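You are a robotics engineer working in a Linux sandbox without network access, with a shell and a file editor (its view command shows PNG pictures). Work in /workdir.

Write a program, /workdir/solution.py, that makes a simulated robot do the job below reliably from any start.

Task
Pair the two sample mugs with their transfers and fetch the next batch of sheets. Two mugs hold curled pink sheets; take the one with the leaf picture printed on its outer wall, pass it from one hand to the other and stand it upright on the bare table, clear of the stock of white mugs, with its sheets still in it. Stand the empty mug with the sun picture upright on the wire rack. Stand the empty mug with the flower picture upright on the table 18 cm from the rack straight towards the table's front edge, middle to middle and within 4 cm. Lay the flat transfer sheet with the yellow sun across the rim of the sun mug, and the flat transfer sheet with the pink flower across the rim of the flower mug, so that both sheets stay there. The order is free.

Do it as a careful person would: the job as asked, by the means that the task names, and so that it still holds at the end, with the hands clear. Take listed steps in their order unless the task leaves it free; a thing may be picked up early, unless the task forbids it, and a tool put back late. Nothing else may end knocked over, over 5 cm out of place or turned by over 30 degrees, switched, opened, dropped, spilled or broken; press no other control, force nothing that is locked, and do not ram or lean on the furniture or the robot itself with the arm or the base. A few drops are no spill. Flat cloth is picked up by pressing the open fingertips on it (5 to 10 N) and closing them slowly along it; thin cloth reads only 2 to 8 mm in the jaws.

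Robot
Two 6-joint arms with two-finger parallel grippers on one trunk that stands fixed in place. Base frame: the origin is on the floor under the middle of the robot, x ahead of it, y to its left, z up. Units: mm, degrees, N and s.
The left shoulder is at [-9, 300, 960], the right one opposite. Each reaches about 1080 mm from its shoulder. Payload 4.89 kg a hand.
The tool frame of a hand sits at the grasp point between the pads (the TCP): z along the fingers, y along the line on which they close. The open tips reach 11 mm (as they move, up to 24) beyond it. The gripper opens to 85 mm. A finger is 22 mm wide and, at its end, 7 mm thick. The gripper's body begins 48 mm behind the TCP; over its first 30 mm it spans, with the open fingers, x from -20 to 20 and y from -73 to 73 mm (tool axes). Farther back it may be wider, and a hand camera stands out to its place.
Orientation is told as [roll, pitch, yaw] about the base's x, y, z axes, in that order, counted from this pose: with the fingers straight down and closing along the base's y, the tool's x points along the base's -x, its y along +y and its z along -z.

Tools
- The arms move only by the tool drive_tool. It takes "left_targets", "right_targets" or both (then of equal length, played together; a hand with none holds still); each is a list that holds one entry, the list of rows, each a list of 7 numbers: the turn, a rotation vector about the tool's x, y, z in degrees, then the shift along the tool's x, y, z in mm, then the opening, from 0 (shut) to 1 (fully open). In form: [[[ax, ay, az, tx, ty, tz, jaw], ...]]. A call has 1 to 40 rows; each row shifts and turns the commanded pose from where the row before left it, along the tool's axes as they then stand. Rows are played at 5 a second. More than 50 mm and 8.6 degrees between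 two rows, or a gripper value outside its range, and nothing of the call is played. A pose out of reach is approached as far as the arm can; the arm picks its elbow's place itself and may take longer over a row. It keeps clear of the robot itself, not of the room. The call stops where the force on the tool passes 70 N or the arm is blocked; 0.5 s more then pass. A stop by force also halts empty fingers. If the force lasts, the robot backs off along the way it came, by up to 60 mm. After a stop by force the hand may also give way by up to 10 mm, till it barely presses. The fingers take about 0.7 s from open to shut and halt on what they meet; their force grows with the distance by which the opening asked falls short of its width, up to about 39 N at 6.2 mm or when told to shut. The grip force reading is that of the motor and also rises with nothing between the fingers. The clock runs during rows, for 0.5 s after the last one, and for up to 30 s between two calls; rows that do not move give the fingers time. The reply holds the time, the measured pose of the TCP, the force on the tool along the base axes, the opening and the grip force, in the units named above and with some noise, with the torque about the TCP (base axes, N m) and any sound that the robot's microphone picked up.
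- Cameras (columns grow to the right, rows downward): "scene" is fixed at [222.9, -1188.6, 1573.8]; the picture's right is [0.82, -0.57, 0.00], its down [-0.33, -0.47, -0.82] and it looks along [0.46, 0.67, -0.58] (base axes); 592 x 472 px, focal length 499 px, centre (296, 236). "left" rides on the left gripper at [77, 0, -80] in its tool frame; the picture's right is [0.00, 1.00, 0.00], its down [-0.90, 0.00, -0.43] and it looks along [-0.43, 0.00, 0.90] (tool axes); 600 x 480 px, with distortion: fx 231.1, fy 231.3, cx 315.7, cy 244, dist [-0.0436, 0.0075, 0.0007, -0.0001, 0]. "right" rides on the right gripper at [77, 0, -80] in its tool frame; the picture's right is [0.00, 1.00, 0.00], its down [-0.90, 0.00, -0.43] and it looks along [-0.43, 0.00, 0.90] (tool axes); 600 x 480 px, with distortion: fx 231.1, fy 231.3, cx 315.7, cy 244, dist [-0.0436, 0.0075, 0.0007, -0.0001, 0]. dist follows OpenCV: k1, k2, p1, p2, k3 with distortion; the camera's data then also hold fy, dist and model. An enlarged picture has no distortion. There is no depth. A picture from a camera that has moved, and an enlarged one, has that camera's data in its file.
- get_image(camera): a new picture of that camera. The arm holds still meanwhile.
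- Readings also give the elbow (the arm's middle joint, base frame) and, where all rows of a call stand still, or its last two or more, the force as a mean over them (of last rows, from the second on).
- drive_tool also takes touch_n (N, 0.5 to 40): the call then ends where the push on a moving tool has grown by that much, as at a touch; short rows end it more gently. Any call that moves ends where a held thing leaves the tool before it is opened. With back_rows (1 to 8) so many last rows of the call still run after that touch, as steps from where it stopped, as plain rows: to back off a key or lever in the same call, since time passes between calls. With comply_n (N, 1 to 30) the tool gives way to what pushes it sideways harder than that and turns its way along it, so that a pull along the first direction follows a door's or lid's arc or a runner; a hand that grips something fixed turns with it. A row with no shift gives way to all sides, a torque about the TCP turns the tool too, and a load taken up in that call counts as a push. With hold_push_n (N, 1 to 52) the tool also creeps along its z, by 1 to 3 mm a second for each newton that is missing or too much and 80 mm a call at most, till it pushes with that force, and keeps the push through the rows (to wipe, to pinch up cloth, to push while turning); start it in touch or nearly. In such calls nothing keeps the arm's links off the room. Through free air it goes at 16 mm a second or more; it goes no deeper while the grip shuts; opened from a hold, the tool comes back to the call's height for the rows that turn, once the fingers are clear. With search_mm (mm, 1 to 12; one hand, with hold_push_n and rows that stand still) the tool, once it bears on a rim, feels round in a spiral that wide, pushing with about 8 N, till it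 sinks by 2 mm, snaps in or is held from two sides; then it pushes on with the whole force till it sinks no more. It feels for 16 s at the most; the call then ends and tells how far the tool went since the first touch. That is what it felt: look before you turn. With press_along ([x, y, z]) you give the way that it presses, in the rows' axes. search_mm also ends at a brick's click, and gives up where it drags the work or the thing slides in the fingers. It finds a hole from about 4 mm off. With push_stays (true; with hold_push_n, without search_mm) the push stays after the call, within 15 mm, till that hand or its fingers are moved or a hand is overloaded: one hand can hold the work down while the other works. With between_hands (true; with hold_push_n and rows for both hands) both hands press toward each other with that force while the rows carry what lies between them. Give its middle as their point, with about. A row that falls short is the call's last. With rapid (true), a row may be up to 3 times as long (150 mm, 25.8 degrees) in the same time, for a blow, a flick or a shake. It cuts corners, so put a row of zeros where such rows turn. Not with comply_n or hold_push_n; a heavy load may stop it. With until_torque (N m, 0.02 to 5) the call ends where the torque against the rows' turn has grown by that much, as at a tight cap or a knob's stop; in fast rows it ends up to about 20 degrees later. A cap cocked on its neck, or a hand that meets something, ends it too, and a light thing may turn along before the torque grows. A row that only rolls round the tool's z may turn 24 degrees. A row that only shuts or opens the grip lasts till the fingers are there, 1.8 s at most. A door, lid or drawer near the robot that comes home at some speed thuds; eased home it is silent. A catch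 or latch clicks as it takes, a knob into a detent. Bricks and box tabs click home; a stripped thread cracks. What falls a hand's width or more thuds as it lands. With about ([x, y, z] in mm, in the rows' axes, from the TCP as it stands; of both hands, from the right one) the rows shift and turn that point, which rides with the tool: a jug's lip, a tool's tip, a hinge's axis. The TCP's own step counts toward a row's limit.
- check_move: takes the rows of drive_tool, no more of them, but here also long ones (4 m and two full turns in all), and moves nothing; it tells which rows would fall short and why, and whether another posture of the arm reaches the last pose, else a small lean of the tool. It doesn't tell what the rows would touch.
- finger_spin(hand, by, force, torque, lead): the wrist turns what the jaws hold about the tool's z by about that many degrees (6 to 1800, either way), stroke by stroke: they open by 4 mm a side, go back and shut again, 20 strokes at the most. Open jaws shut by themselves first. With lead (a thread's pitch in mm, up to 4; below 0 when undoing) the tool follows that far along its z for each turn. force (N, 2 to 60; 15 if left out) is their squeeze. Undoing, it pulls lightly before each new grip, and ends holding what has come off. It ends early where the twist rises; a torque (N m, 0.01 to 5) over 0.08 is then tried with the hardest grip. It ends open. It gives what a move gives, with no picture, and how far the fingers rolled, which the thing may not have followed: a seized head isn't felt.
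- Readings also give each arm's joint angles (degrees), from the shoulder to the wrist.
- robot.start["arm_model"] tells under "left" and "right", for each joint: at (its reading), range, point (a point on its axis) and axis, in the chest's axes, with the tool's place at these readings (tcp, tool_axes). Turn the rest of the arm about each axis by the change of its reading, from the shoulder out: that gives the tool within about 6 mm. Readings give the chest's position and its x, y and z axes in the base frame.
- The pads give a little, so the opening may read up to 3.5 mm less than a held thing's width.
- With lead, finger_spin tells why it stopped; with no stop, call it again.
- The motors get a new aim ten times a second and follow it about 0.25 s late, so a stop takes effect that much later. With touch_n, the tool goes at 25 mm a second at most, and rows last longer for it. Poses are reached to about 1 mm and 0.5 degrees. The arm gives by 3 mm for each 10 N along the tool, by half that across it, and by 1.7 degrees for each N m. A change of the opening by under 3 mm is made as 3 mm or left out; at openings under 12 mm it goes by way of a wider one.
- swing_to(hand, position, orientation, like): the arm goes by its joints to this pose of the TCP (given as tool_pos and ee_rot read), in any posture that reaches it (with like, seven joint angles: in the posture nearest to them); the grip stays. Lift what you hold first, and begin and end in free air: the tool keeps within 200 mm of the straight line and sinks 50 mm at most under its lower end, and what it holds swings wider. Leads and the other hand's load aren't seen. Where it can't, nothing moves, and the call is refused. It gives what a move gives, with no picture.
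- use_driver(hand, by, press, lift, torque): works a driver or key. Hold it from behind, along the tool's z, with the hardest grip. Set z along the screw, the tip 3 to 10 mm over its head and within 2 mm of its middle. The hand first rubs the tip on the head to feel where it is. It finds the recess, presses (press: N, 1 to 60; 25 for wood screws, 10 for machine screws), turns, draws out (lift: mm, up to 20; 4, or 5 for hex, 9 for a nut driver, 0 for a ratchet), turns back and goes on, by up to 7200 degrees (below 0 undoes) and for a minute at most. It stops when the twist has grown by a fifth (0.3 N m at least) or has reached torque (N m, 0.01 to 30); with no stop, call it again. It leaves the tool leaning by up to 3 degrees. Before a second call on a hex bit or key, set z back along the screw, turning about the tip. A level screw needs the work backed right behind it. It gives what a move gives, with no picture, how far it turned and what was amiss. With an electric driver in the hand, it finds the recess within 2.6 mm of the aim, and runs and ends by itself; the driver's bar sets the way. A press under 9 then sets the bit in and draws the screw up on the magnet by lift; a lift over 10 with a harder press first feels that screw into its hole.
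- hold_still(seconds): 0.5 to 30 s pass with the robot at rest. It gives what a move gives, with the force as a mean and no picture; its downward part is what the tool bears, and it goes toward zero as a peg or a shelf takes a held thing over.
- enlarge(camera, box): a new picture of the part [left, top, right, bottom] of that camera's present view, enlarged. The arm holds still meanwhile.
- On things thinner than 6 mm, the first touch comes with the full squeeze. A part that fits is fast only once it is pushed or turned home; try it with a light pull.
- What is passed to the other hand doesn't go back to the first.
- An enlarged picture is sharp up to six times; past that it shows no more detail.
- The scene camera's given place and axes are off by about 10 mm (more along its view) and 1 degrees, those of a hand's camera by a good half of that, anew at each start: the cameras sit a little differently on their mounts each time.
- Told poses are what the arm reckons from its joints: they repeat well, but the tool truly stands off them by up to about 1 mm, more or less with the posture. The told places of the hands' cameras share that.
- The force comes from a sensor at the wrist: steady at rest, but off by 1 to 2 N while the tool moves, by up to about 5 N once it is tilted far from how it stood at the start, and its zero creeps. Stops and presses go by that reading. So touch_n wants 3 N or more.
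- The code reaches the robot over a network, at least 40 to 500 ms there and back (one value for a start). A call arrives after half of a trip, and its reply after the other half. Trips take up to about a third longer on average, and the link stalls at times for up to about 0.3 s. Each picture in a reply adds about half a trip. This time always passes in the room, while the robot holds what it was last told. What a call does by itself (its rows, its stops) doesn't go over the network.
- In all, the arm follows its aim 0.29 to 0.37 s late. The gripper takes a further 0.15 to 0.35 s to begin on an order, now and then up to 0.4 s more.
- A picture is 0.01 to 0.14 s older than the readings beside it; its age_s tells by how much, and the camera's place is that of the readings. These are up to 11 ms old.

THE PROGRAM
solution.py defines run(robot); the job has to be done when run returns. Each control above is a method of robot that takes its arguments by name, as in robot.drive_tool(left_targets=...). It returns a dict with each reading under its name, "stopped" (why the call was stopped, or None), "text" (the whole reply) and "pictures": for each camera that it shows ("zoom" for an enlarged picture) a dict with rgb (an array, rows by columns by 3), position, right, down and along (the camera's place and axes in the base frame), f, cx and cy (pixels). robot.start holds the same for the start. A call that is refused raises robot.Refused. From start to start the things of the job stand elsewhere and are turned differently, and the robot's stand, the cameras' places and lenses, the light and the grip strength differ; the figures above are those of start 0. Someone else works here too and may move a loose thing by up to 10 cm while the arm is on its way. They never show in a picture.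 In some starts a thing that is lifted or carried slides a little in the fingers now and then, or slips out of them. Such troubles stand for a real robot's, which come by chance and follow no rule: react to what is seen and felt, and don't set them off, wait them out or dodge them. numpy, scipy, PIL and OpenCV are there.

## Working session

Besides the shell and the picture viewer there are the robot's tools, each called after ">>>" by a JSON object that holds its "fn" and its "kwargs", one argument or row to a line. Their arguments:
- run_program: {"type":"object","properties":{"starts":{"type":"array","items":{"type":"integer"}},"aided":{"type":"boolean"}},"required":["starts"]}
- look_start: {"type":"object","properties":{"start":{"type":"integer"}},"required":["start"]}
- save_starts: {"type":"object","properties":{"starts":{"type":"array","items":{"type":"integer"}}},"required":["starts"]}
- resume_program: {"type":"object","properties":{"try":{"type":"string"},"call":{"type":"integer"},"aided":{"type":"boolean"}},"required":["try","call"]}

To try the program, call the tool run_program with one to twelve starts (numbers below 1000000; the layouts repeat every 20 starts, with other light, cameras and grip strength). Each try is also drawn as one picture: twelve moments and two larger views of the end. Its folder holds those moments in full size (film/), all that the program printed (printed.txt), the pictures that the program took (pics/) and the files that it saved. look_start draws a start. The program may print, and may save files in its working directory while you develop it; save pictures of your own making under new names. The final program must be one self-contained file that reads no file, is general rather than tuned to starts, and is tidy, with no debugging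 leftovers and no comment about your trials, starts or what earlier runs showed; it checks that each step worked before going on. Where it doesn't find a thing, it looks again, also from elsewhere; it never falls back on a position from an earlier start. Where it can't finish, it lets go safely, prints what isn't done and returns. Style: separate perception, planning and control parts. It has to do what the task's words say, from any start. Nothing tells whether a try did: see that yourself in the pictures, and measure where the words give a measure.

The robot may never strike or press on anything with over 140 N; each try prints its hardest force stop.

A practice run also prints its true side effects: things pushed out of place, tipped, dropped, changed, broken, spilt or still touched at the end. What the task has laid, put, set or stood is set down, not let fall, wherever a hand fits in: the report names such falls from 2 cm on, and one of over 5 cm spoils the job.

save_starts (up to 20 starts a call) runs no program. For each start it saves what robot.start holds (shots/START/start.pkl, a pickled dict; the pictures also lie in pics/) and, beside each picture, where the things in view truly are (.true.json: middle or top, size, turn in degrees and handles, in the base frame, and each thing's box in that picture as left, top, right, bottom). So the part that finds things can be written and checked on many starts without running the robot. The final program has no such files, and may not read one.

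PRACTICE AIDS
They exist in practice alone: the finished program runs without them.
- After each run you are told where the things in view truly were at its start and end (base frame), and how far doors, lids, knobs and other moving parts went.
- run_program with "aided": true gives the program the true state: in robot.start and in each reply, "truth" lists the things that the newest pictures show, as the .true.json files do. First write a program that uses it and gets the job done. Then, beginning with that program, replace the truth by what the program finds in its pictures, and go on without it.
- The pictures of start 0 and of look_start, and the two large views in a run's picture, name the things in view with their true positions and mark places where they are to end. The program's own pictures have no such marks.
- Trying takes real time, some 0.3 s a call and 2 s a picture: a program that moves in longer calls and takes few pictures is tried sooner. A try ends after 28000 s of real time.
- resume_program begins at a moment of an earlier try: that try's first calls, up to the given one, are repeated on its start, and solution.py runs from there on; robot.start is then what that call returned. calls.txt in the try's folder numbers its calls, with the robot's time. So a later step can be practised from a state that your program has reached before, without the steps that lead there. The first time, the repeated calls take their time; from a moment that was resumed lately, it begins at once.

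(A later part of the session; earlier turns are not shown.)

```bash
cd /workdir && ls -la . dev data && wc -l dev/p*.py dev/dbg*.py
```

```text
.:
total 116
drwxr-xr-x  9 agent agent  4096 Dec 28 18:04 .
drwxr-xr-x 22 root  root   4096 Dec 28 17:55 ..
drwxr-xr-x 19 agent agent  4096 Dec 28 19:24 data
drwxr-xr-x  3 agent agent  4096 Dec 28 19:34 dev
drwxr-xr-x  2 agent agent  4096 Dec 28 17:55 pics
drwxr-xr-x 24 agent agent  4096 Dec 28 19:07 runs
drwxr-xr-x 22 agent agent  4096 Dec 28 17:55 shots
-rw-r--r--  1 agent agent 76638 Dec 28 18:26 solution.py
drwxr-xr-x  3 agent agent  4096 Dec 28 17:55 start0
drwxr-xr-x  2 agent agent  4096 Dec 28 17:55 v

data:
total 76
drwxr-xr-x 19 agent agent 4096 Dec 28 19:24 .
drwxr-xr-x  9 agent agent 4096 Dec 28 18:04 ..
drwxr-xr-x  2 agent agent 4096 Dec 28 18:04 007
drwxr-xr-x  2 agent agent 4096 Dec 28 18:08 008
drwxr-xr-x  3 agent agent 4096 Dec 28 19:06 009_start0
drwxr-xr-x  3 agent agent 4096 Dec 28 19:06 010_start1
drwxr-xr-x  3 agent agent 4096 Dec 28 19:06 010_start10
drwxr-xr-x  3 agent agent 4096 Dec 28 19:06 010_start2
drwxr-xr-x  3 agent agent 4096 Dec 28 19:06 010_start3
drwxr-xr-x  3 agent agent 4096 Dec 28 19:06 010_start4
drwxr-xr-x  3 agent agent 4096 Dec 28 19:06 010_start8
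drwxr-xr-x  3 agent agent 4096 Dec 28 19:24 011_start111
drwxr-xr-x  3 agent agent 4096 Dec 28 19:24 011_start132
drwxr-xr-x  3 agent agent 4096 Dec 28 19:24 011_start153
drwxr-xr-x  3 agent agent 4096 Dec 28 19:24 011_start174
drwxr-xr-x  3 agent agent 4096 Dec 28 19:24 011_start25
drwxr-xr-x  3 agent agent 4096 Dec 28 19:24 011_start46
drwxr-xr-x  3 agent agent 4096 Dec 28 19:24 011_start67
drwxr-xr-x  3 agent agent 4096 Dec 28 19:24 011_start89

dev:
total 192
drwxr-xr-x 3 agent agent  4096 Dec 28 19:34 .
drwxr-xr-x 9 agent agent  4096 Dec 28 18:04 ..
-rw-r--r-- 1 agent agent   168 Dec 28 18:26 build.sh
-rw-r--r-- 1 agent agent  1149 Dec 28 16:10 cam.py
-rw-r--r-- 1 agent agent  1223 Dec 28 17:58 dbg.py
-rw-r--r-- 1 agent agent   955 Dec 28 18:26 dbg2.py
-rw-r--r-- 1 agent agent  1611 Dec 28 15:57 e1.py
-rw-r--r-- 1 agent agent  1112 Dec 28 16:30 e2.py
-rw-r--r-- 1 agent agent   565 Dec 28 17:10 e3.py
-rw-r--r-- 1 agent agent   654 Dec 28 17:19 e4.py
-rw-r--r-- 1 agent agent  3743 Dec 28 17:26 e5.py
-rw-r--r-- 1 agent agent  3937 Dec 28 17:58 e6.py
-rw-r--r-- 1 agent agent  2620 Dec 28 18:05 e7.py
-rw-r--r-- 1 agent agent   312 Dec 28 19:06 keep.sh
-rw-r--r-- 1 agent agent  4598 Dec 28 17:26 lib.py
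-rw-r--r-- 1 agent agent   817 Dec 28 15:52 mont.py
drwxr-xr-x 2 agent agent  4096 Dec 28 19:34 old1
-rw-r--r-- 1 agent agent  3792 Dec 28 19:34 p0_geom.py
-rw-r--r-- 1 agent agent 29714 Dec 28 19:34 p1_vision.py
-rw-r--r-- 1 agent agent  5028 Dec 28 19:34 p2_kin.py
-rw-r--r-- 1 agent agent 16200 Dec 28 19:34 p2_plan.py
-rw-r--r-- 1 agent agent  6761 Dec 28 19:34 p3_ctrl.py
-rw-r--r-- 1 agent agent 19623 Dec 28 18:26 p4_job.py
-rw-r--r-- 1 agent agent   518 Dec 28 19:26 slips.py
-rw-r--r-- 1 agent agent  1426 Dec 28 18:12 t_1.py
-rw-r--r-- 1 agent agent  1074 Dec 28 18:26 t_2.py
-rw-r--r-- 1 agent agent  1271 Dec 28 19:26 t_3.py
-rw-r--r-- 1 agent agent  1850 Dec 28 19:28 t_4.py
-rw-r--r-- 1 agent agent  1646 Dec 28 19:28 t_5.py
-rw-r--r-- 1 agent agent  1596 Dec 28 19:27 tl.py
-rw-r--r-- 1 agent agent  1194 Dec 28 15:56 truth.py
  120 dev/p0_geom.py
  625 dev/p1_vision.py
  116 dev/p2_kin.py
  325 dev/p2_plan.py
  160 dev/p3_ctrl.py
  417 dev/p4_job.py
   21 dev/dbg.py
   23 dev/dbg2.py
 1807 total
```

```bash
cd /workdir && cat dev/p0_geom.py dev/p2_kin.py
```

```text
"""Pair the sample mugs with their transfer sheets and fetch the leaf mug.

The right hand surveys the table, carries the mugs by their rims and slides each flat
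sheet part way over the table's front edge.  The left hand takes the sheets there by
their faces, lays them on the mugs, and receives the leaf mug from the right hand.

Parts: geometry, perception, planning, control, the job.  Units: mm, degrees, N.
"""
from collections import Counter, namedtuple
from dataclasses import dataclass

import cv2
import numpy as np
from scipy import ndimage
from scipy.optimize import least_squares
from scipy.spatial.transform import Rotation

# Sizes of the things that are handled.
MUG_RADIUS = 40.0
MUG_HEIGHT = 95.5
RIM_RADIUS = 37.6            # the middle of the mug's wall
HANDLE_REACH = 74.0
SHEET_SIZE = (94.0, 88.0)
RACK_SIZE = (152.0, 177.0)
RACK_HEIGHT = 20.5
FLOWER_OFFSET = 180.0        # from the rack towards the table's front edge

# Sizes of the hands.
FULL_OPENING = 85.0
TIP_REACH = 24.0             # of the shut fingertips beyond the TCP
FINGER_WIDTH = 22.0
CAMERA_PLACE = np.array([77.0, 0.0, -80.0])      # in the tool's axes

# How things are taken and carried.
RIM_GRIP_DEPTH = 8.0         # of the TCP under the rim, one finger inside the mug
BODY_GRIP_DEPTH = 12.0       # of the TCP under the rim, across the mug from above
SIDE_GRIP_DEPTH = 59.5       # of the TCP under the rim, across the mug from the side
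CARRY_HEIGHT = 23.0          # of a mug's foot over what it will stand on
HANDOVER_HEIGHT = 32.0
OVERHANG = 36.0              # of a sheet over the table's edge


class Trouble(Exception):
    """A step did not work."""


# ======================================================================================
# Geometry
# ======================================================================================

UP = np.array([0.0, 0.0, 1.0])
FINGERS_DOWN = np.diag([-1.0, 1.0, -1.0])

Pose = namedtuple("Pose", "p R")     # the TCP's place, and the tool's axes as columns


def wrap(angle, period=360.0):
    return (angle + period / 2) % period - period / 2


def unit(vector):
    return np.asarray(vector, float) / np.linalg.norm(vector)


def towards(heading):
    """Level unit vector(s) of a heading."""
    angle = np.radians(heading)
    return np.stack([np.cos(angle), np.sin(angle), np.zeros_like(angle)], -1)


def heading_of(vector):
    return float(np.degrees(np.arctan2(vector[1], vector[0])))


def apart(a, b):
    """Level distance of two points."""
    return float(np.hypot(a[0] - b[0], a[1] - b[1]))


def at_height(point, z):
    return np.array([point[0], point[1], z], float)


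def turn(rotation_vector):
    return Rotation.from_rotvec(rotation_vector, degrees=True).as_matrix()


def turn_vector(matrix):
    return Rotation.from_matrix(matrix).as_rotvec(degrees=True)


def hanging(yaw, lean=0.0, heading=0.0):
    """Tool axes with the fingers down at a yaw, then leaned to point towards a heading."""
    return turn(-lean * towards(heading + 90.0)) @ turn(yaw * UP) @ FINGERS_DOWN


def reaching(heading, lean):
    """Tool axes that lean towards a heading with the camera ahead, looking down."""
    return hanging(heading + 180.0, lean, heading)


def level(heading, dip=0.0, roll=0.0):
    """Tool axes with the fingers towards a heading, one above the other.

    They dip below the level, and a roll raises the camera, which is on their left.
    """
    z = turn(dip * towards(heading + 90.0)) @ towards(heading)
    x = turn(roll * z) @ towards(heading + 90.0)
    return np.column_stack([x, np.cross(z, x), z])


def shifted(pose, offset):
    return Pose(pose.p + offset, pose.R)


def backed(pose, distance):
    """The pose drawn back along the fingers."""
    return Pose(pose.p - distance * pose.R[:, 2], pose.R)


# ======================================================================================
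# Planning
# ======================================================================================

class Kinematics:
    """An arm's joint chain, to tell beforehand which poses and turns it can make."""

    FREE = [0, 1, 3, 4, 5, 6]
    LEVER = 5.0                  # mm of error that count as much as a degree

    def __init__(self, model, chest):
        self.zero = np.array(model["at"], float)
        self.limits = np.array(model["range"], float)
        self.points = np.array(model["point"], float) + chest
        self.axes = np.array(model["axis"], float)
        self.tool = Pose(np.array(model["tcp"], float) + chest, np.array(model["tool_axes"]).T)
        self.base = self.points[0]

    def forward(self, joints):
        """The tool's pose and its change with each free joint."""
        R, t = np.eye(3), np.zeros(3)
        points, axes = [], []
        turns = turn(self.axes * (joints - self.zero)[:, None])
        for i in self.FREE:
            points.append(R @ self.points[i] + t)
            axes.append(R @ self.axes[i])
            t = t + R @ (self.points[i] - turns[i] @ self.points[i])
            R = R @ turns[i]
        pose = Pose(R @ self.tool.p + t, R @ self.tool.R)
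        shift = np.radians(np.cross(axes, pose.p - np.array(points)))
        return pose, np.hstack([shift, self.LEVER * np.array(axes)]).T

    def solve(self, pose, joints, rounds=40):
        """Joint angles near the given ones that reach the pose, or None."""
        joints = np.array(joints, float)
        for _ in range(rounds):
            now, jacobian = self.forward(joints)
            error = np.r_[pose.p - now.p, self.LEVER * turn_vector(pose.R @ now.R.T)]
            if np.linalg.norm(error) < 0.5:
                return joints
            step = np.linalg.solve(jacobian.T @ jacobian + 0.02 * np.eye(6), jacobian.T @ error)
            joints[self.FREE] += step * min(1.0, 20.0 / np.abs(step).max())
        return None

    def allows(self, joints, margin=2.0):
        if joints is None:
            return False
        low, high = self.limits[self.FREE].T
        free = joints[self.FREE]
        return bool(np.all(free > low + margin) and np.all(free < high - margin))

    def posture(self, pose, flipped=False):
        """Elbow-up joint angles for a pose, well inside the arm's limits, or None."""
        bearing = heading_of(pose.p - self.base) * self.axes[0, 2]
        seed = [bearing - 15, 25, 0, 100, 40, -60, 0] if flipped else \
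               [bearing - 15, 25, 0, 80, 105, 90, 0]
        spin = heading_of(self.forward(np.array(seed, float))[0].R.T @ pose.R[:, 0])
        seed[6] = -spin
        joints = self.solve(pose, seed)
        if joints is None:
            return None
        joints[6] = wrap(joints[6])
        good = self.allows(joints, 7.0) and joints[3] > 24.0 and \
            (joints[5] < -15.0 if flipped else joints[5] > 25.0)
        return joints if good else None

    def track(self, poses, joints):
        """The joint angles after following the poses, or None if the arm cannot."""
        for pose in poses:
            joints = self.solve(pose, joints, 12)
            if not self.allows(joints, 0.5):
                return None
        return joints


def glide(start, end, axis, extra_spin, step, turn_step):
    """Poses on the straight way to the end, easing in and out; one for each row.

    The axis, which is fixed in the tool, swings the shortest way while the tool spins about it.
    """
    first, last = start.R @ axis, end.R @ axis
    angle = np.degrees(np.arctan2(np.linalg.norm(np.cross(first, last)), first @ last))
    swing = unit(np.cross(first, last)) * angle if angle > 1e-4 else np.zeros(3)
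    spin = turn_vector((turn(swing) @ start.R).T @ end.R) @ axis + extra_spin
    length = max(np.linalg.norm(end.p - start.p) / step, np.hypot(angle, spin) / turn_step)
    count = max(1, int(length))
    while True:
        index = np.arange(count)
        paces = np.minimum(1.0, np.minimum(index + 1, count - index) / 2.5)
        if paces.sum() >= length:
            break
        count += 1
    return [Pose(start.p + s * (end.p - start.p), turn(s * swing) @ start.R @ turn(s * spin * axis))
            for s in np.cumsum(paces) / paces.sum()]


def plan_way(kinematics, start, joints, targets, loaded, step=44.0, turn_step=8.0):
    """Poses through the targets, turning the way that the wrist allows; None if there are none.

    An empty hand spins about its fingers, a loaded one about the upright.
    """
    way = []
    for target in targets:
        axis = start.R.T @ UP if loaded else UP
        for extra_spin in (0.0, 360.0, -360.0):
            leg = glide(start, target, axis, extra_spin, step, turn_step)
            after = kinematics.track(leg, joints)
            if after is not None:
                break
        else:
            return None
        way += leg
        start, joints = target, after
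    return way
```

```bash
cd /workdir && cat dev/p1_vision.py
```

```text
# ======================================================================================
# Perception
# ======================================================================================

@dataclass
class Mug:
    rim: np.ndarray              # the middle of its rim
    strength: float = 0.0        # how plainly the rim shows
    handle: float | None = None  # the heading of its handle


@dataclass
class Rectangle:
    centre: np.ndarray
    angle: float
    size: np.ndarray             # along its angle, and across it

    def point(self, along, across):
        return self.centre + along * towards(self.angle) + across * towards(self.angle + 90.0)


@dataclass
class Edge:
    point: np.ndarray
    inward: float                # the heading from the edge into the table

    def depth(self, point):
        """How far a point lies behind the edge."""
        return float((point - self.point) @ towards(self.inward))

    def place(self, depth, y):
        """The point of the table at this depth, straight behind the edge's point at y."""
        along = towards(self.inward + 90.0)
        return self.point + along * (y - self.point[1]) / along[1] + depth * towards(self.inward)


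class Mount:
    """How a hand's camera truly sits, against its told place, and what the gripper hides."""

    def __init__(self):
        self.error = np.zeros(6)
        self.hidden = None

    def correct(self, told, error=None):
        error = self.error if error is None else error
        return Pose(told.p + told.R @ error[:3], told.R @ turn(error[3:]))

    def learn_gripper(self, views):
        """The gripper is what stays dark in all pictures and joins their lower border."""
        stack = np.array([cv2.blur(view.rgb.max(2), (3, 3)) for view in views])
        dark = (stack.max(0) < 0.62 * np.median(stack)).astype(np.uint8)
        dark = cv2.morphologyEx(dark, cv2.MORPH_CLOSE, np.ones((15, 15), np.uint8))
        labels, _ = ndimage.label(dark)
        gripper = np.isin(labels, labels[-1][labels[-1] > 0]).astype(np.uint8)
        self.hidden = cv2.dilate(gripper, np.ones((17, 17), np.uint8)) > 0


class View:
    """A picture with its camera; unless told otherwise, the open gripper is masked out."""

    def __init__(self, picture, mount, masked=True):
        self.rgb = np.asarray(picture["rgb"], np.float32)
        self.mount, self.masked = mount, masked
        self.told = Pose(np.array(picture["position"], float),
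                         np.column_stack([picture["right"], picture["down"], picture["along"]]))
        self.focus = np.array([picture["f"], picture.get("fy", picture["f"])])
        self.centre = np.array([picture["cx"], picture["cy"]]) - 0.5
        self.lens = np.array(picture.get("dist", np.zeros(5)), float)

    @property
    def eye(self):
        return self.mount.correct(self.told).p

    def local(self, points):
        """Points in the camera's own axes."""
        pose = self.mount.correct(self.told)
        return (points - pose.p) @ pose.R

    def pixels(self, points):
        local = self.local(points)
        depth = np.where(local[..., 2] > 5, local[..., 2], np.nan)
        x, y = local[..., 0] / depth, local[..., 1] / depth
        k1, k2, p1, p2, k3 = self.lens
        r2 = x * x + y * y
        radial = 1 + r2 * (k1 + r2 * (k2 + r2 * k3))
        bent = np.stack([x * radial + 2 * p1 * x * y + p2 * (r2 + 2 * x * x),
                         y * radial + p1 * (r2 + 2 * y * y) + 2 * p2 * x * y], -1)
        return np.nan_to_num(bent * self.focus + self.centre, nan=-99.0).clip(-99, 9999)

    def colours(self, points):
        """The colour seen towards each point; NaN outside the picture and behind the gripper."""
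        image = self.rgb.copy()
        if self.masked and self.mount.hidden is not None:
            image[self.mount.hidden] = np.nan
        pixels = self.pixels(points).astype(np.float32)
        found = cv2.remap(image, pixels.reshape(-1, pixels.shape[-2], 2), None, cv2.INTER_LINEAR,
                          borderMode=cv2.BORDER_CONSTANT, borderValue=(np.nan,) * 3)
        return found.reshape(points.shape)

    def paleness(self, points):
        """The blue channel's logarithm: high on white things and steel, low on wood."""
        return np.log(self.colours(points)[..., 2] + 12.0)


class Plane:
    """A level grid of points, onto which pictures are straightened."""

    def __init__(self, low, high, z, cell):
        self.cell = cell
        xs, ys = np.arange(low[0], high[0], cell), np.arange(low[1], high[1], cell)
        self.points = np.stack([*np.meshgrid(xs, ys, indexing="ij"),
                                np.full((len(xs), len(ys)), float(z))], -1)

    @classmethod
    def around(cls, point, reach, cell):
        return cls(point - reach, point + reach, point[2], cell)

    def place(self, index):
        return self.points[0, 0] + self.cell * np.array([index[0], index[1], 0.0])

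    def read(self, image, points):
        index = (np.asarray(points)[..., :2] - self.points[0, 0, :2]) / self.cell
        flat = ndimage.map_coordinates(image, index.reshape(-1, 2).T, order=1)
        return flat.reshape(index.shape[:-1])

    def moved(self, image, offset):
        """The image, each cell showing what lies at this offset from it."""
        matrix = np.array([[1, 0, -offset[1] / self.cell], [0, 1, -offset[0] / self.cell]])
        return cv2.warpAffine(image, matrix, image.shape[::-1], borderValue=np.nan)

    def peaks(self, score, least, spacing):
        """The cells of the local maxima, best first."""
        best = ndimage.maximum_filter(score, int(2 * spacing / self.cell) | 1)
        cells = np.argwhere((score >= best) & (score > least))
        return sorted(map(tuple, cells), key=lambda cell: -score[cell])


def mean_seen(values, axis=0, prior=1e-6):
    """The mean of what is not NaN, drawn towards zero by `prior` unseen values."""
    values = np.asarray(values)
    return np.nansum(values, axis) / (np.isfinite(values).sum(axis) + prior)


def smooth(image, sigma):
    """A blur that passes over NaN."""
    seen = np.isfinite(image).astype(np.float32)
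    total = cv2.GaussianBlur(np.nan_to_num(image).astype(np.float32), (0, 0), sigma)
    return total / (cv2.GaussianBlur(seen, (0, 0), sigma) + 1e-6)


def peak_place(values):
    """The place of each row's maximum, between the samples, and its height."""
    values = np.nan_to_num(values, nan=-9.0)
    best = values[:, 1:-1].argmax(1) + 1
    left, middle, right = (values[np.arange(len(values)), best + k] for k in (-1, 0, 1))
    shift = 0.5 * (left - right) / np.minimum(left - 2 * middle + right, -1e-9)
    real = (middle >= left) & (middle >= right) & (np.minimum(left, right) > -9.0)
    return best + shift.clip(-0.5, 0.5), np.where(real, middle, -9.0)


def warmth(colours):
    """About a third on wood, near zero on white, grey and black."""
    return (colours[..., 0] - colours[..., 2]) / (colours[..., 0] + colours[..., 2] + 25.0)


def is_wood(colours):
    return warmth(colours) > 0.16


def inks(colours, white):
    """Which of the colours are yellow, pink and green print on a white ground."""
    red, green, blue = np.moveaxis(colours / white, -1, 0)
    return {"sun": (green - blue > 0.2 * green) & (red > 0.95 * green) & (red > 0.6),
            "flower": (red - green > 0.17 * red) & (blue > 0.95 * green) & (red > 0.5),
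            "leaf": (green - red > 0.16 * green) & (green > 1.04 * blue) & (green > 0.2)}


# --- The table, and the camera's mount ------------------------------------------------

def sweep_table_height(views, low, high):
    """The height at which the straightened pictures of the wood agree best."""
    def agreement(z):
        points = Plane(low, high, z, 8.0).points
        images = [warmth(view.colours(points)) for view in views]
        images = np.array([np.where(np.isfinite(i), smooth(i, 1.2) - smooth(i, 5), np.nan)
                           for i in images])
        count = np.isfinite(images).sum(0)
        power = np.nansum(images ** 2, 0)
        return (np.nansum(images, 0) ** 2 - power).sum() / ((count - 1) * power).sum()
    lowest_eye = min(view.eye[2] for view in views)
    return max(np.arange(lowest_eye - 520, lowest_eye - 130, 8.0), key=agreement)


def match_texture(views, plane, search):
    """Spots of the table top that two views share: their numbers and rays, in camera axes."""
    half, reach = 16, int(search / plane.cell)
    details, spots, usable = [], [], []
    for view in views:
        colours = view.colours(plane.points)
        grey = np.log(colours.mean(-1) + 20.0)
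        detail = np.nan_to_num(smooth(grey, 0.9) - smooth(grey, 6.0)) * np.isfinite(grey)
        steep = np.linalg.norm(plane.points - view.eye, axis=-1) < \
            1.75 * (view.eye[2] - plane.points[0, 0, 2])
        good = ndimage.minimum_filter(np.isfinite(grey) & steep, 2 * half + 1) & \
            (smooth(is_wood(colours).astype(np.float32), 22.0) > 0.4)
        border = half + reach + 1
        good[:border] = good[-border:] = good[:, :border] = good[:, -border:] = False
        detail = np.tanh(detail / 0.08).astype(np.float32)
        corners = cv2.goodFeaturesToTrack(detail, 220, 0.002, 12, mask=good.astype(np.uint8),
                                          blockSize=17)
        details.append(detail)
        usable.append(good)
        spots.append([] if corners is None else corners[:, 0, ::-1].astype(int))
    matches = []
    for a, view in enumerate(views):
        for b in range(a + 1, len(views)):
            for i, j in (spot for spot in spots[a] if usable[b][tuple(spot)]):
                wide = half + reach
                fit = cv2.matchTemplate(details[b][i - wide:i + wide + 1, j - wide:j + wide + 1],
                                        details[a][i - half:i + half + 1, j - half:j + half + 1],
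                                        cv2.TM_CCOEFF_NORMED)
                row, column = np.unravel_index(fit.argmax(), fit.shape)
                cell, height = peak_place(np.array([fit[:, column], fit[row]]))
                if height.min() > 0.6:
                    matches.append((a, b, view.local(plane.place((i, j))),
                                    views[b].local(plane.place(cell - reach + (i, j)))))
    return [np.array(column) for column in zip(*matches)]


def calibrate(views, mount, low, high):
    """Fit the camera's mount and the table's height so that all views agree; gives the height."""
    mount.learn_gripper(views)
    state = np.r_[mount.error, sweep_table_height(views, low, high)]
    for search, scale in ((34.0, 3.0), (12.0, 1.0), (6.0, 0.6)):
        matches = match_texture(views, Plane(low, high, state[6], 1.4), search)
        if not matches or len(matches[0]) < 30:
            raise Trouble("too little of the table top is seen")

        def misfit(state):
            poses = [mount.correct(view.told, state[:6]) for view in views]
            eyes, axes = (np.array(part) for part in zip(*poses))
            hits = []
            for index, rays in zip(matches[:2], matches[2:]):
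                rays = np.einsum("nij,nj->ni", axes[index], rays)
                hits.append(eyes[index] + rays * ((state[6] - eyes[index, 2]) / rays[:, 2])[:, None])
            return np.r_[(hits[0] - hits[1])[:, :2].ravel(), state[:3] / 10.0, state[3:6]]

        state = least_squares(misfit, state, loss="soft_l1", f_scale=scale).x
        state = least_squares(misfit, state, loss="cauchy", f_scale=scale).x
        mount.error = state[:6]
    return float(state[6])


class TableMap:
    """Where the table top is bare."""

    def __init__(self, views, low, high, z):
        self.plane = Plane(low, high, z, 2.0)
        colours = np.array([view.colours(self.plane.points) for view in views])
        wood = ndimage.binary_opening(is_wood(colours), np.ones((1, 3, 3))).any(0)
        labels, _ = ndimage.label(ndimage.binary_closing(wood, np.ones((11, 11))))
        if not labels.any():
            raise Trouble("no table top is seen")
        self.bare = labels == np.bincount(labels[labels > 0]).argmax()
        self.room = ndimage.distance_transform_edt(self.bare) * self.plane.cell

    def clearance(self, point):
        return float(self.plane.read(self.room, point))


def find_front_edge(views, table_map):
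    """The outer side of the dark band along the near border of the wood."""
    columns = np.flatnonzero(table_map.bare.any(0))
    border = table_map.plane.points[table_map.bare.argmax(0)[columns], columns]
    near = border[border[:, 0] < np.percentile(border[:, 0], 25) + 12]
    edge = Edge(np.median(near, 0), 0.0)
    depths = np.arange(-36.0, 14.0, 0.5)
    found = []
    for view in (view for view in views if edge.depth(view.eye) > 20):
        starts = np.array([edge.place(0.0, y) for y in near[::3, 1]])
        starts = starts[np.abs(starts[:, 1] - view.eye[1]) < 260]
        if len(starts) == 0:
            continue
        grey = view.colours(starts[:, None] + depths[:, None] * towards(edge.inward)).mean(-1)
        place, height = peak_place(-ndimage.gaussian_filter1d(grey, 2.0, order=1))
        depth = depths[0] + 0.5 * place
        found += list((starts + depth[:, None] * towards(edge.inward))[height > 4.0])
    if len(found) < 12:
        return None
    x, y, z = np.array(found).T
    middle = np.median(y)
    offset, slope = least_squares(lambda line: line[0] + line[1] * (y - middle) - x,
                                  [np.median(x), 0.0], loss="cauchy").x
    return Edge(np.array([offset, middle, z[0]]), -np.degrees(np.arctan(slope)))


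# --- Mugs -----------------------------------------------------------------------------

def find_rims(views, plane):
    """The mugs whose rims lie in a plane: thin pale rings of the right size."""
    ridges = []
    for view in views:
        pale = view.paleness(plane.points).astype(np.float32)
        for spoke in towards(np.arange(0.0, 360.0, 15.0)):
            inner, rim, outer = (plane.moved(pale, (RIM_RADIUS + step) * spoke)
                                 for step in (-6.5, 0.0, 6.5))
            ridges.append((rim - np.maximum(inner, outer)).clip(-0.05, 0.12) / 0.12)
    score = smooth(mean_seen(ridges, prior=8.0), 0.7)
    return [Mug(plane.points[cell], float(score[cell])) for cell in plane.peaks(score, 0.25, 40.0)]


def fit_rim(views, guess, search=7.0, height_doubt=1.0):
    """The middle of a rim near the guess, from its pale crest; None if there is none."""
    spokes = towards(np.arange(0.0, 360.0, 4.0))
    rim = np.array(guess, float)
    for reach in (search, 4.0, 3.0):
        radii = RIM_RADIUS + np.arange(-reach - 7, reach + 7.1, 0.5)
        eyes, rays = [], []
        for view in views:
            pale = view.paleness(rim + spokes[:, None] * radii[:, None])
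            pale = ndimage.gaussian_filter1d(pale, 2.0)
            crest = pale[:, 10:-10] - 0.5 * (pale[:, :-20] + pale[:, 20:])
            place, height = peak_place(crest[:, 4:-4])
            points = (rim + spokes * (radii[14] + 0.5 * place)[:, None])[height > 0.06]
            eyes += [view.eye] * len(points)
            rays += list(points - view.eye)
        if len(rays) < 35:
            return None
        eyes, rays = np.array(eyes), np.array(rays)

        def misfit(rim):
            hits = eyes + rays * ((rim[2] - eyes[:, 2]) / rays[:, 2])[:, None]
            return np.linalg.norm(hits - rim, axis=1) - RIM_RADIUS

        rim = least_squares(lambda rim: np.r_[misfit(rim), 0.3 * (rim[2] - guess[2]) / height_doubt],
                            rim, loss="soft_l1", f_scale=0.4).x
    return rim if (np.abs(misfit(rim)) < 1.0).sum() >= max(35, 0.55 * len(rays)) else None


def behind_mugs(points, eye, mugs):
    """Which of the points are hidden from the eye by one of the mugs."""
    hidden = np.zeros(points.shape[:-1], bool)
    sight = eye - points
    for mug in mugs:
        to_rim = mug.rim - points
        first = np.maximum((to_rim[..., 2] - MUG_HEIGHT) / sight[..., 2], 0.0)
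        last = to_rim[..., 2] / sight[..., 2]
        nearest = (to_rim * sight)[..., :2].sum(-1) / ((sight[..., :2] ** 2).sum(-1) + 1e-9)
        share = np.minimum(np.maximum(nearest, first), last)[..., None]
        miss = np.linalg.norm((to_rim - share * sight)[..., :2], axis=-1)
        hidden |= (last > first) & (miss < MUG_RADIUS + 1.5)
    return hidden


def rim_colour(view, mug, mugs):
    """The white of a mug's rim in a view, or None if much of the rim is hidden."""
    ring = mug.rim + RIM_RADIUS * towards(np.arange(0.0, 360.0, 5.0))
    higher = [other for other in mugs if other.rim[2] > mug.rim[2] + 40]
    colours = view.colours(ring)[~behind_mugs(ring, view.eye, higher)]
    colours = colours[np.isfinite(colours[:, 0])]
    return np.median(colours, 0) if len(colours) > 0.6 * len(ring) else None


def pinkness(views, mug, mugs):
    """How much pale pink shows in the mug's mouth: near zero if it is empty."""
    mouth = mug.rim + np.arange(6.0, 33.0, 2.0)[:, None, None] * towards(np.arange(0.0, 360.0, 5.0))
    amounts = []
    for view in views:
        white = rim_colour(view, mug, mugs)
        if white is None:
            continue
        red, green, blue = np.moveaxis(cv2.blur(view.colours(mouth) / white, (5, 3)), -1, 0)
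        tint = (red - green) / (red + green + 0.1)
        seen = np.isfinite(tint)
        if seen.mean() > 0.5 and (tint > 0.2).mean() < 0.02:
            amounts.append(np.percentile(np.where(blue > 0.9 * green, tint, 0.0)[seen], 88))
    return float(np.mean(amounts)) if amounts else 0.0


def find_holders(views, mugs):
    """The mugs that seem to hold pink sheets, the likeliest first."""
    rated = [(pinkness(views, mug, mugs) * mug.strength, mug) for mug in mugs]
    return [mug for score, mug in sorted(rated, key=lambda pair: -pair[0])[:3] if score > 0.008]


def read_prints(views, mug, mugs):
    """The area of each ink on the mug's outer wall, in mm2, from the view that shows most."""
    spokes = towards(np.arange(0.0, 360.0, 3.0))
    wall = mug.rim + MUG_RADIUS * spokes - np.arange(12.0, 74.0, 2.0)[:, None, None] * UP
    others = [other for other in mugs if other is not mug and apart(other.rim, mug.rim) < 350]
    areas = {"sun": 0.0, "flower": 0.0, "leaf": 0.0}
    for view in views:
        sight = view.eye - wall
        facing = (sight * spokes).sum(-1) / np.linalg.norm(sight, axis=-1) > 0.27
        colours = view.colours(wall)
        colours = colours[facing & np.isfinite(colours[..., 0]) &
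                          ~behind_mugs(wall, view.eye, others)]
        if len(colours) < 120:
            continue
        white = np.median(colours[colours[:, 2] >= np.median(colours[:, 2])], 0)
        if abs(warmth(white)) < 0.15:
            for name, inked in inks(colours, white).items():
                areas[name] = max(areas[name], 4.2 * inked.sum())
    return areas


def find_printed(views, suspects, mugs, name):
    """The one of the suspects with this picture on its outer wall, or None."""
    def evidence(mug):
        areas = read_prints(views, mug, mugs)
        return areas[name] - (0.0 if name == "flower" else 3.0 * areas["flower"])
    scores = [evidence(mug) for mug in suspects]
    return suspects[int(np.argmax(scores))] if scores and max(scores) > 130.0 else None


def find_handle(views, mug, mugs):
    """The heading at which a pale bow, wider than a rim, stands out from the mug's wall."""
    headings = np.arange(0.0, 360.0, 3.0)
    arc = np.radians(np.arange(10.0, 70.0, 6.0))[:, None]
    bow = mug.rim + towards(headings)[:, None] * (MUG_RADIUS + 31.0 * np.sin(arc)) - \
        UP * (46.0 - 32.0 * np.cos(arc))
    aside = towards(headings + 90.0)[:, None]
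    others = [other for other in mugs if 30 < apart(other.rim, mug.rim) < 250]
    ridges = []
    for view in views:
        on, off = ([view.paleness(bow + side * width * aside) for side in (-1, 1)]
                   for width in (3.0, 9.5))
        ridge = np.minimum(*on) - np.maximum(*off)
        ridge[behind_mugs(bow, view.eye, others + [mug])] = np.nan
        ridges.append(ridge.clip(-0.1, 0.35))
    score = mean_seen(np.hstack(ridges), 1, prior=2.0 * len(views))
    return float(wrap(headings[ndimage.gaussian_filter1d(score, 1.0, mode="wrap").argmax()]))


# --- The rack and the flat sheets -----------------------------------------------------

def outline(angle, size, inset=0.0, count=12):
    """Points along a rectangle's four sides, from its middle, and each side's outward way."""
    normals = towards(angle + np.arange(0.0, 360.0, 90.0))
    halves = np.tile(size, 2) / 2
    spread = np.linspace(-0.8, 0.8, count)[:, None]
    sides = [normal * (half - inset) + spread * other * np.cross(UP, normal)
             for normal, half, other in zip(normals, halves, np.roll(halves, 1))]
    return np.array(sides), normals


def side_means(plane, image, sides):
    """For each cell and side, the image's mean along that side of a rectangle about the cell."""
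    reach = int(np.abs(sides).max() / plane.cell) + 2
    means = []
    for side in sides:
        kernel = np.zeros((2 * reach + 1, 2 * reach + 1), np.float32)
        cells = np.rint(side[:, :2] / plane.cell).astype(int) + reach
        np.add.at(kernel, tuple(cells.T), 1.0 / len(side))
        means.append(cv2.filter2D(image, -1, kernel, borderType=cv2.BORDER_CONSTANT))
    return np.array(means)


def find_rack(views, plane):
    """The rack: a frame of thin bright wires in the plane, with wood around it; or None."""
    wires, woods = [], []
    for view in views:
        colours = view.colours(plane.points)
        pale = np.log(colours[..., 2] + 12.0)
        thin = cv2.morphologyEx(np.nan_to_num(pale, nan=6.0), cv2.MORPH_TOPHAT, np.ones((5, 5)))
        wires.append(np.where(np.isfinite(pale), ((thin - 0.12) / 0.3).clip(0, 1), np.nan))
        woods.append(np.where(np.isfinite(pale), is_wood(colours), np.nan))
    wire = smooth(mean_seen(wires, prior=0.3), 1.3)
    wood = smooth(mean_seen(woods), 2.0)
    density = smooth(wire * wood, 40.0 / plane.cell)
    best, rack = 0.1, None
    for cell in plane.peaks(density, 0.3 * density.max(), 100.0)[:3]:
        near = tuple(slice(max(0, i - int(190 / plane.cell)), i + int(190 / plane.cell)) for i in cell)
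        for angle in np.arange(-90.0, 90.0, 3.0):
            frame, _ = outline(angle, RACK_SIZE, count=30)
            around, _ = outline(angle, RACK_SIZE, inset=-12.0, count=30)
            sides = side_means(plane, wire[near], frame) * side_means(plane, wood[near], around) - \
                0.5 * side_means(plane, wire[near], around)
            score = np.sort(sides, 0)[:3].mean(0)
            if score.max() > best:
                best = score.max()
                rack = Rectangle(plane.points[near][np.unravel_index(score.argmax(), score.shape)],
                                 float(angle), np.array(RACK_SIZE))
    return rack


def fit_sheet(views, guess):
    """The sheet near the guess, from the steps in paleness at its sides; or None."""
    best, most = None, 0
    for size in (SHEET_SIZE, SHEET_SIZE[::-1]):
        sheet = Rectangle(guess.centre.copy(), guess.angle, np.array(size))
        for reach in (10.0, 4.0):
            steps = np.arange(-reach - 4, reach + 4.1, 0.5)
            sides, normals = outline(sheet.angle, sheet.size, count=20)
            starts, side = sheet.centre + sides.reshape(-1, 3), np.repeat(np.arange(4), 20)
            points, which = [], []
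            for view in views:
                blue = view.colours(starts[:, None] + steps[:, None] * normals[side, None])[..., 2]
                fall = -ndimage.gaussian_filter1d(blue, 2.0, order=1, truncate=3.0)
                place, height = peak_place(fall[:, 7:-7])
                seen = height > 3.0
                points += list((starts + (steps[7] + 0.5 * place)[:, None] * normals[side])[seen])
                which += list(side[seen])
            if len(points) < 30:
                break
            points, which = np.array(points), np.array(which)

            def misfit(state):
                outward = towards(state[2] + 90.0 * which)[:, :2]
                return ((points[:, :2] - state[:2]) * outward).sum(1) - sheet.size[which % 2] / 2

            fit = least_squares(misfit, [*sheet.centre[:2], sheet.angle], loss="soft_l1", f_scale=0.7)
            sheet.centre[:2], sheet.angle = fit.x[:2], float(fit.x[2])
        else:
            support = np.exp(-(fit.fun / 1.8) ** 2).sum()
            if support > max(most, 24.0):
                best, most = sheet, support
    return best


def sheet_print(views, sheet):
    """The name of the picture on a sheet, or None if it shows neither."""
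    grid = np.linspace(-36.0, 36.0, 37)
    face = sheet.point(grid[:, None, None], grid[None, :, None])
    shares = {"sun": [], "flower": []}
    for view in views:
        colours = view.colours(face).reshape(-1, 3)
        if np.isfinite(colours).mean() > 0.85:
            colours = colours[np.isfinite(colours[:, 0])]
            white = np.median(colours, 0)
            for name in shares:
                shares[name].append(inks(colours, white)[name].mean() * (abs(warmth(white)) < 0.15))
    sun, flower = (np.median(shares[name] or [0.0]) for name in ("sun", "flower"))
    if flower > 0.05 and flower > sun:
        return "flower"
    return "sun" if sun > 0.03 else None


def find_sheets(views, plane):
    """The flat sheets that lie in a plane, by the names of their pictures."""
    pale = smooth(mean_seen([view.colours(plane.points)[..., 2] / 255.0 for view in views]), 1.0)
    square = np.full(2, np.mean(SHEET_SIZE))
    angles = np.arange(-45.0, 45.0, 5.0)
    scores = []
    for angle in angles:
        inside = side_means(plane, pale, outline(angle, square, inset=6.0)[0])
        outside = side_means(plane, pale, outline(angle, square, inset=-6.0)[0])
        scores.append((inside - outside).mean(0) - 0.5 * (inside.max(0) - inside.min(0)))
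    scores = np.array(scores)
    sheets = {}
    for cell in plane.peaks(scores.max(0), 0.08, 40.0)[:8]:
        guess = Rectangle(plane.points[cell], angles[scores[(slice(None), *cell)].argmax()], square)
        sheet = fit_sheet(views, guess)
        name = sheet and sheet_print(views, sheet)
        if name:
            sheets.setdefault(name, sheet)
    return sheets


# --- The whole table ------------------------------------------------------------------

class Scene:
    """What is known of the table and the things of the job."""

    LOW, HIGH = np.array([200.0, -640.0]), np.array([1120.0, 560.0])    # the area surveyed

    def __init__(self, views, z, before=None):
        self.views, self.z = views, z
        self.map = TableMap(views, self.LOW, self.HIGH, z)
        self.edge = find_front_edge(views, self.map)
        self.rack = find_rack(views, self.plane(RACK_HEIGHT))
        self.sheets = find_sheets(views, self.plane(0.0))       # those on the table
        self.laid = {}                                          # those on a mug
        self.mugs = {}                                          # those of the job, by name
        standing = self.find_mugs()
        for name in ("sun", "flower"):
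            self.name_mug(name, standing, before.mugs.get(name) if before else None)
        self.others = [mug for mug in standing if not any(
            apart(mug.rim, named.rim) < 50 for named in self.mugs.values())]

    def plane(self, height):
        return Plane(self.LOW, self.HIGH, self.z + height, 2.0)

    def is_low(self, mug):
        """Whether a mug stands on the table or the rack, and not on other mugs."""
        return mug.rim[2] < self.z + 1.5 * MUG_HEIGHT

    def find_mugs(self):
        planes = [self.plane(MUG_HEIGHT), self.plane(2 * MUG_HEIGHT)]
        if self.rack:
            planes.append(Plane.around(self.rack.centre + MUG_HEIGHT * UP, 130.0, 2.0))
        mugs = [mug for plane in planes for mug in find_rims(self.views, plane)]
        return [mug for mug in mugs if not any(
            apart(mug.rim, other.rim) < 50 and abs(mug.rim[2] - other.rim[2]) < 50 and
            other.strength > mug.strength for other in mugs)]

    def name_mug(self, name, standing, known):
        """Find a sample mug under its sheet, else by its picture, else where it stood before."""
        if known and name not in self.sheets:
            sheet = find_sheets(self.views, Plane.around(known.rim, 200.0, 2.0)).get(name)
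            if sheet:
                self.laid[name] = sheet
                self.mugs[name] = known if apart(sheet.centre, known.rim) < 35 else \
                    Mug(sheet.centre, handle=known.handle)
                return
        suspects = [mug for mug in standing if self.is_low(mug) and mug.strength > 0.4]
        mug = find_printed(self.views, suspects, standing, name) or next(
            (mug for mug in suspects if known and np.linalg.norm(mug.rim - known.rim) < 12), None)
        if mug:
            mug.handle = find_handle(self.views, mug, standing)
            self.mugs[name] = mug

    def strays(self):
        """The unnamed mugs that stand apart from the stock."""
        return [mug for mug in self.others if self.is_low(mug) and mug.strength > 0.4 and
                sum(apart(mug.rim, other.rim) < 125 for other in self.others) <= 3]

    def missing(self):
        """What the job needs and is not seen."""
        found = {"the table's front edge": self.edge, "the rack": self.rack}
        for name in ("sun", "flower"):
            found[f"the {name} mug"] = self.mugs.get(name)
            found[f"the {name} sheet"] = self.sheets.get(name) or self.laid.get(name)
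        return {name for name, thing in found.items() if thing is None}
```

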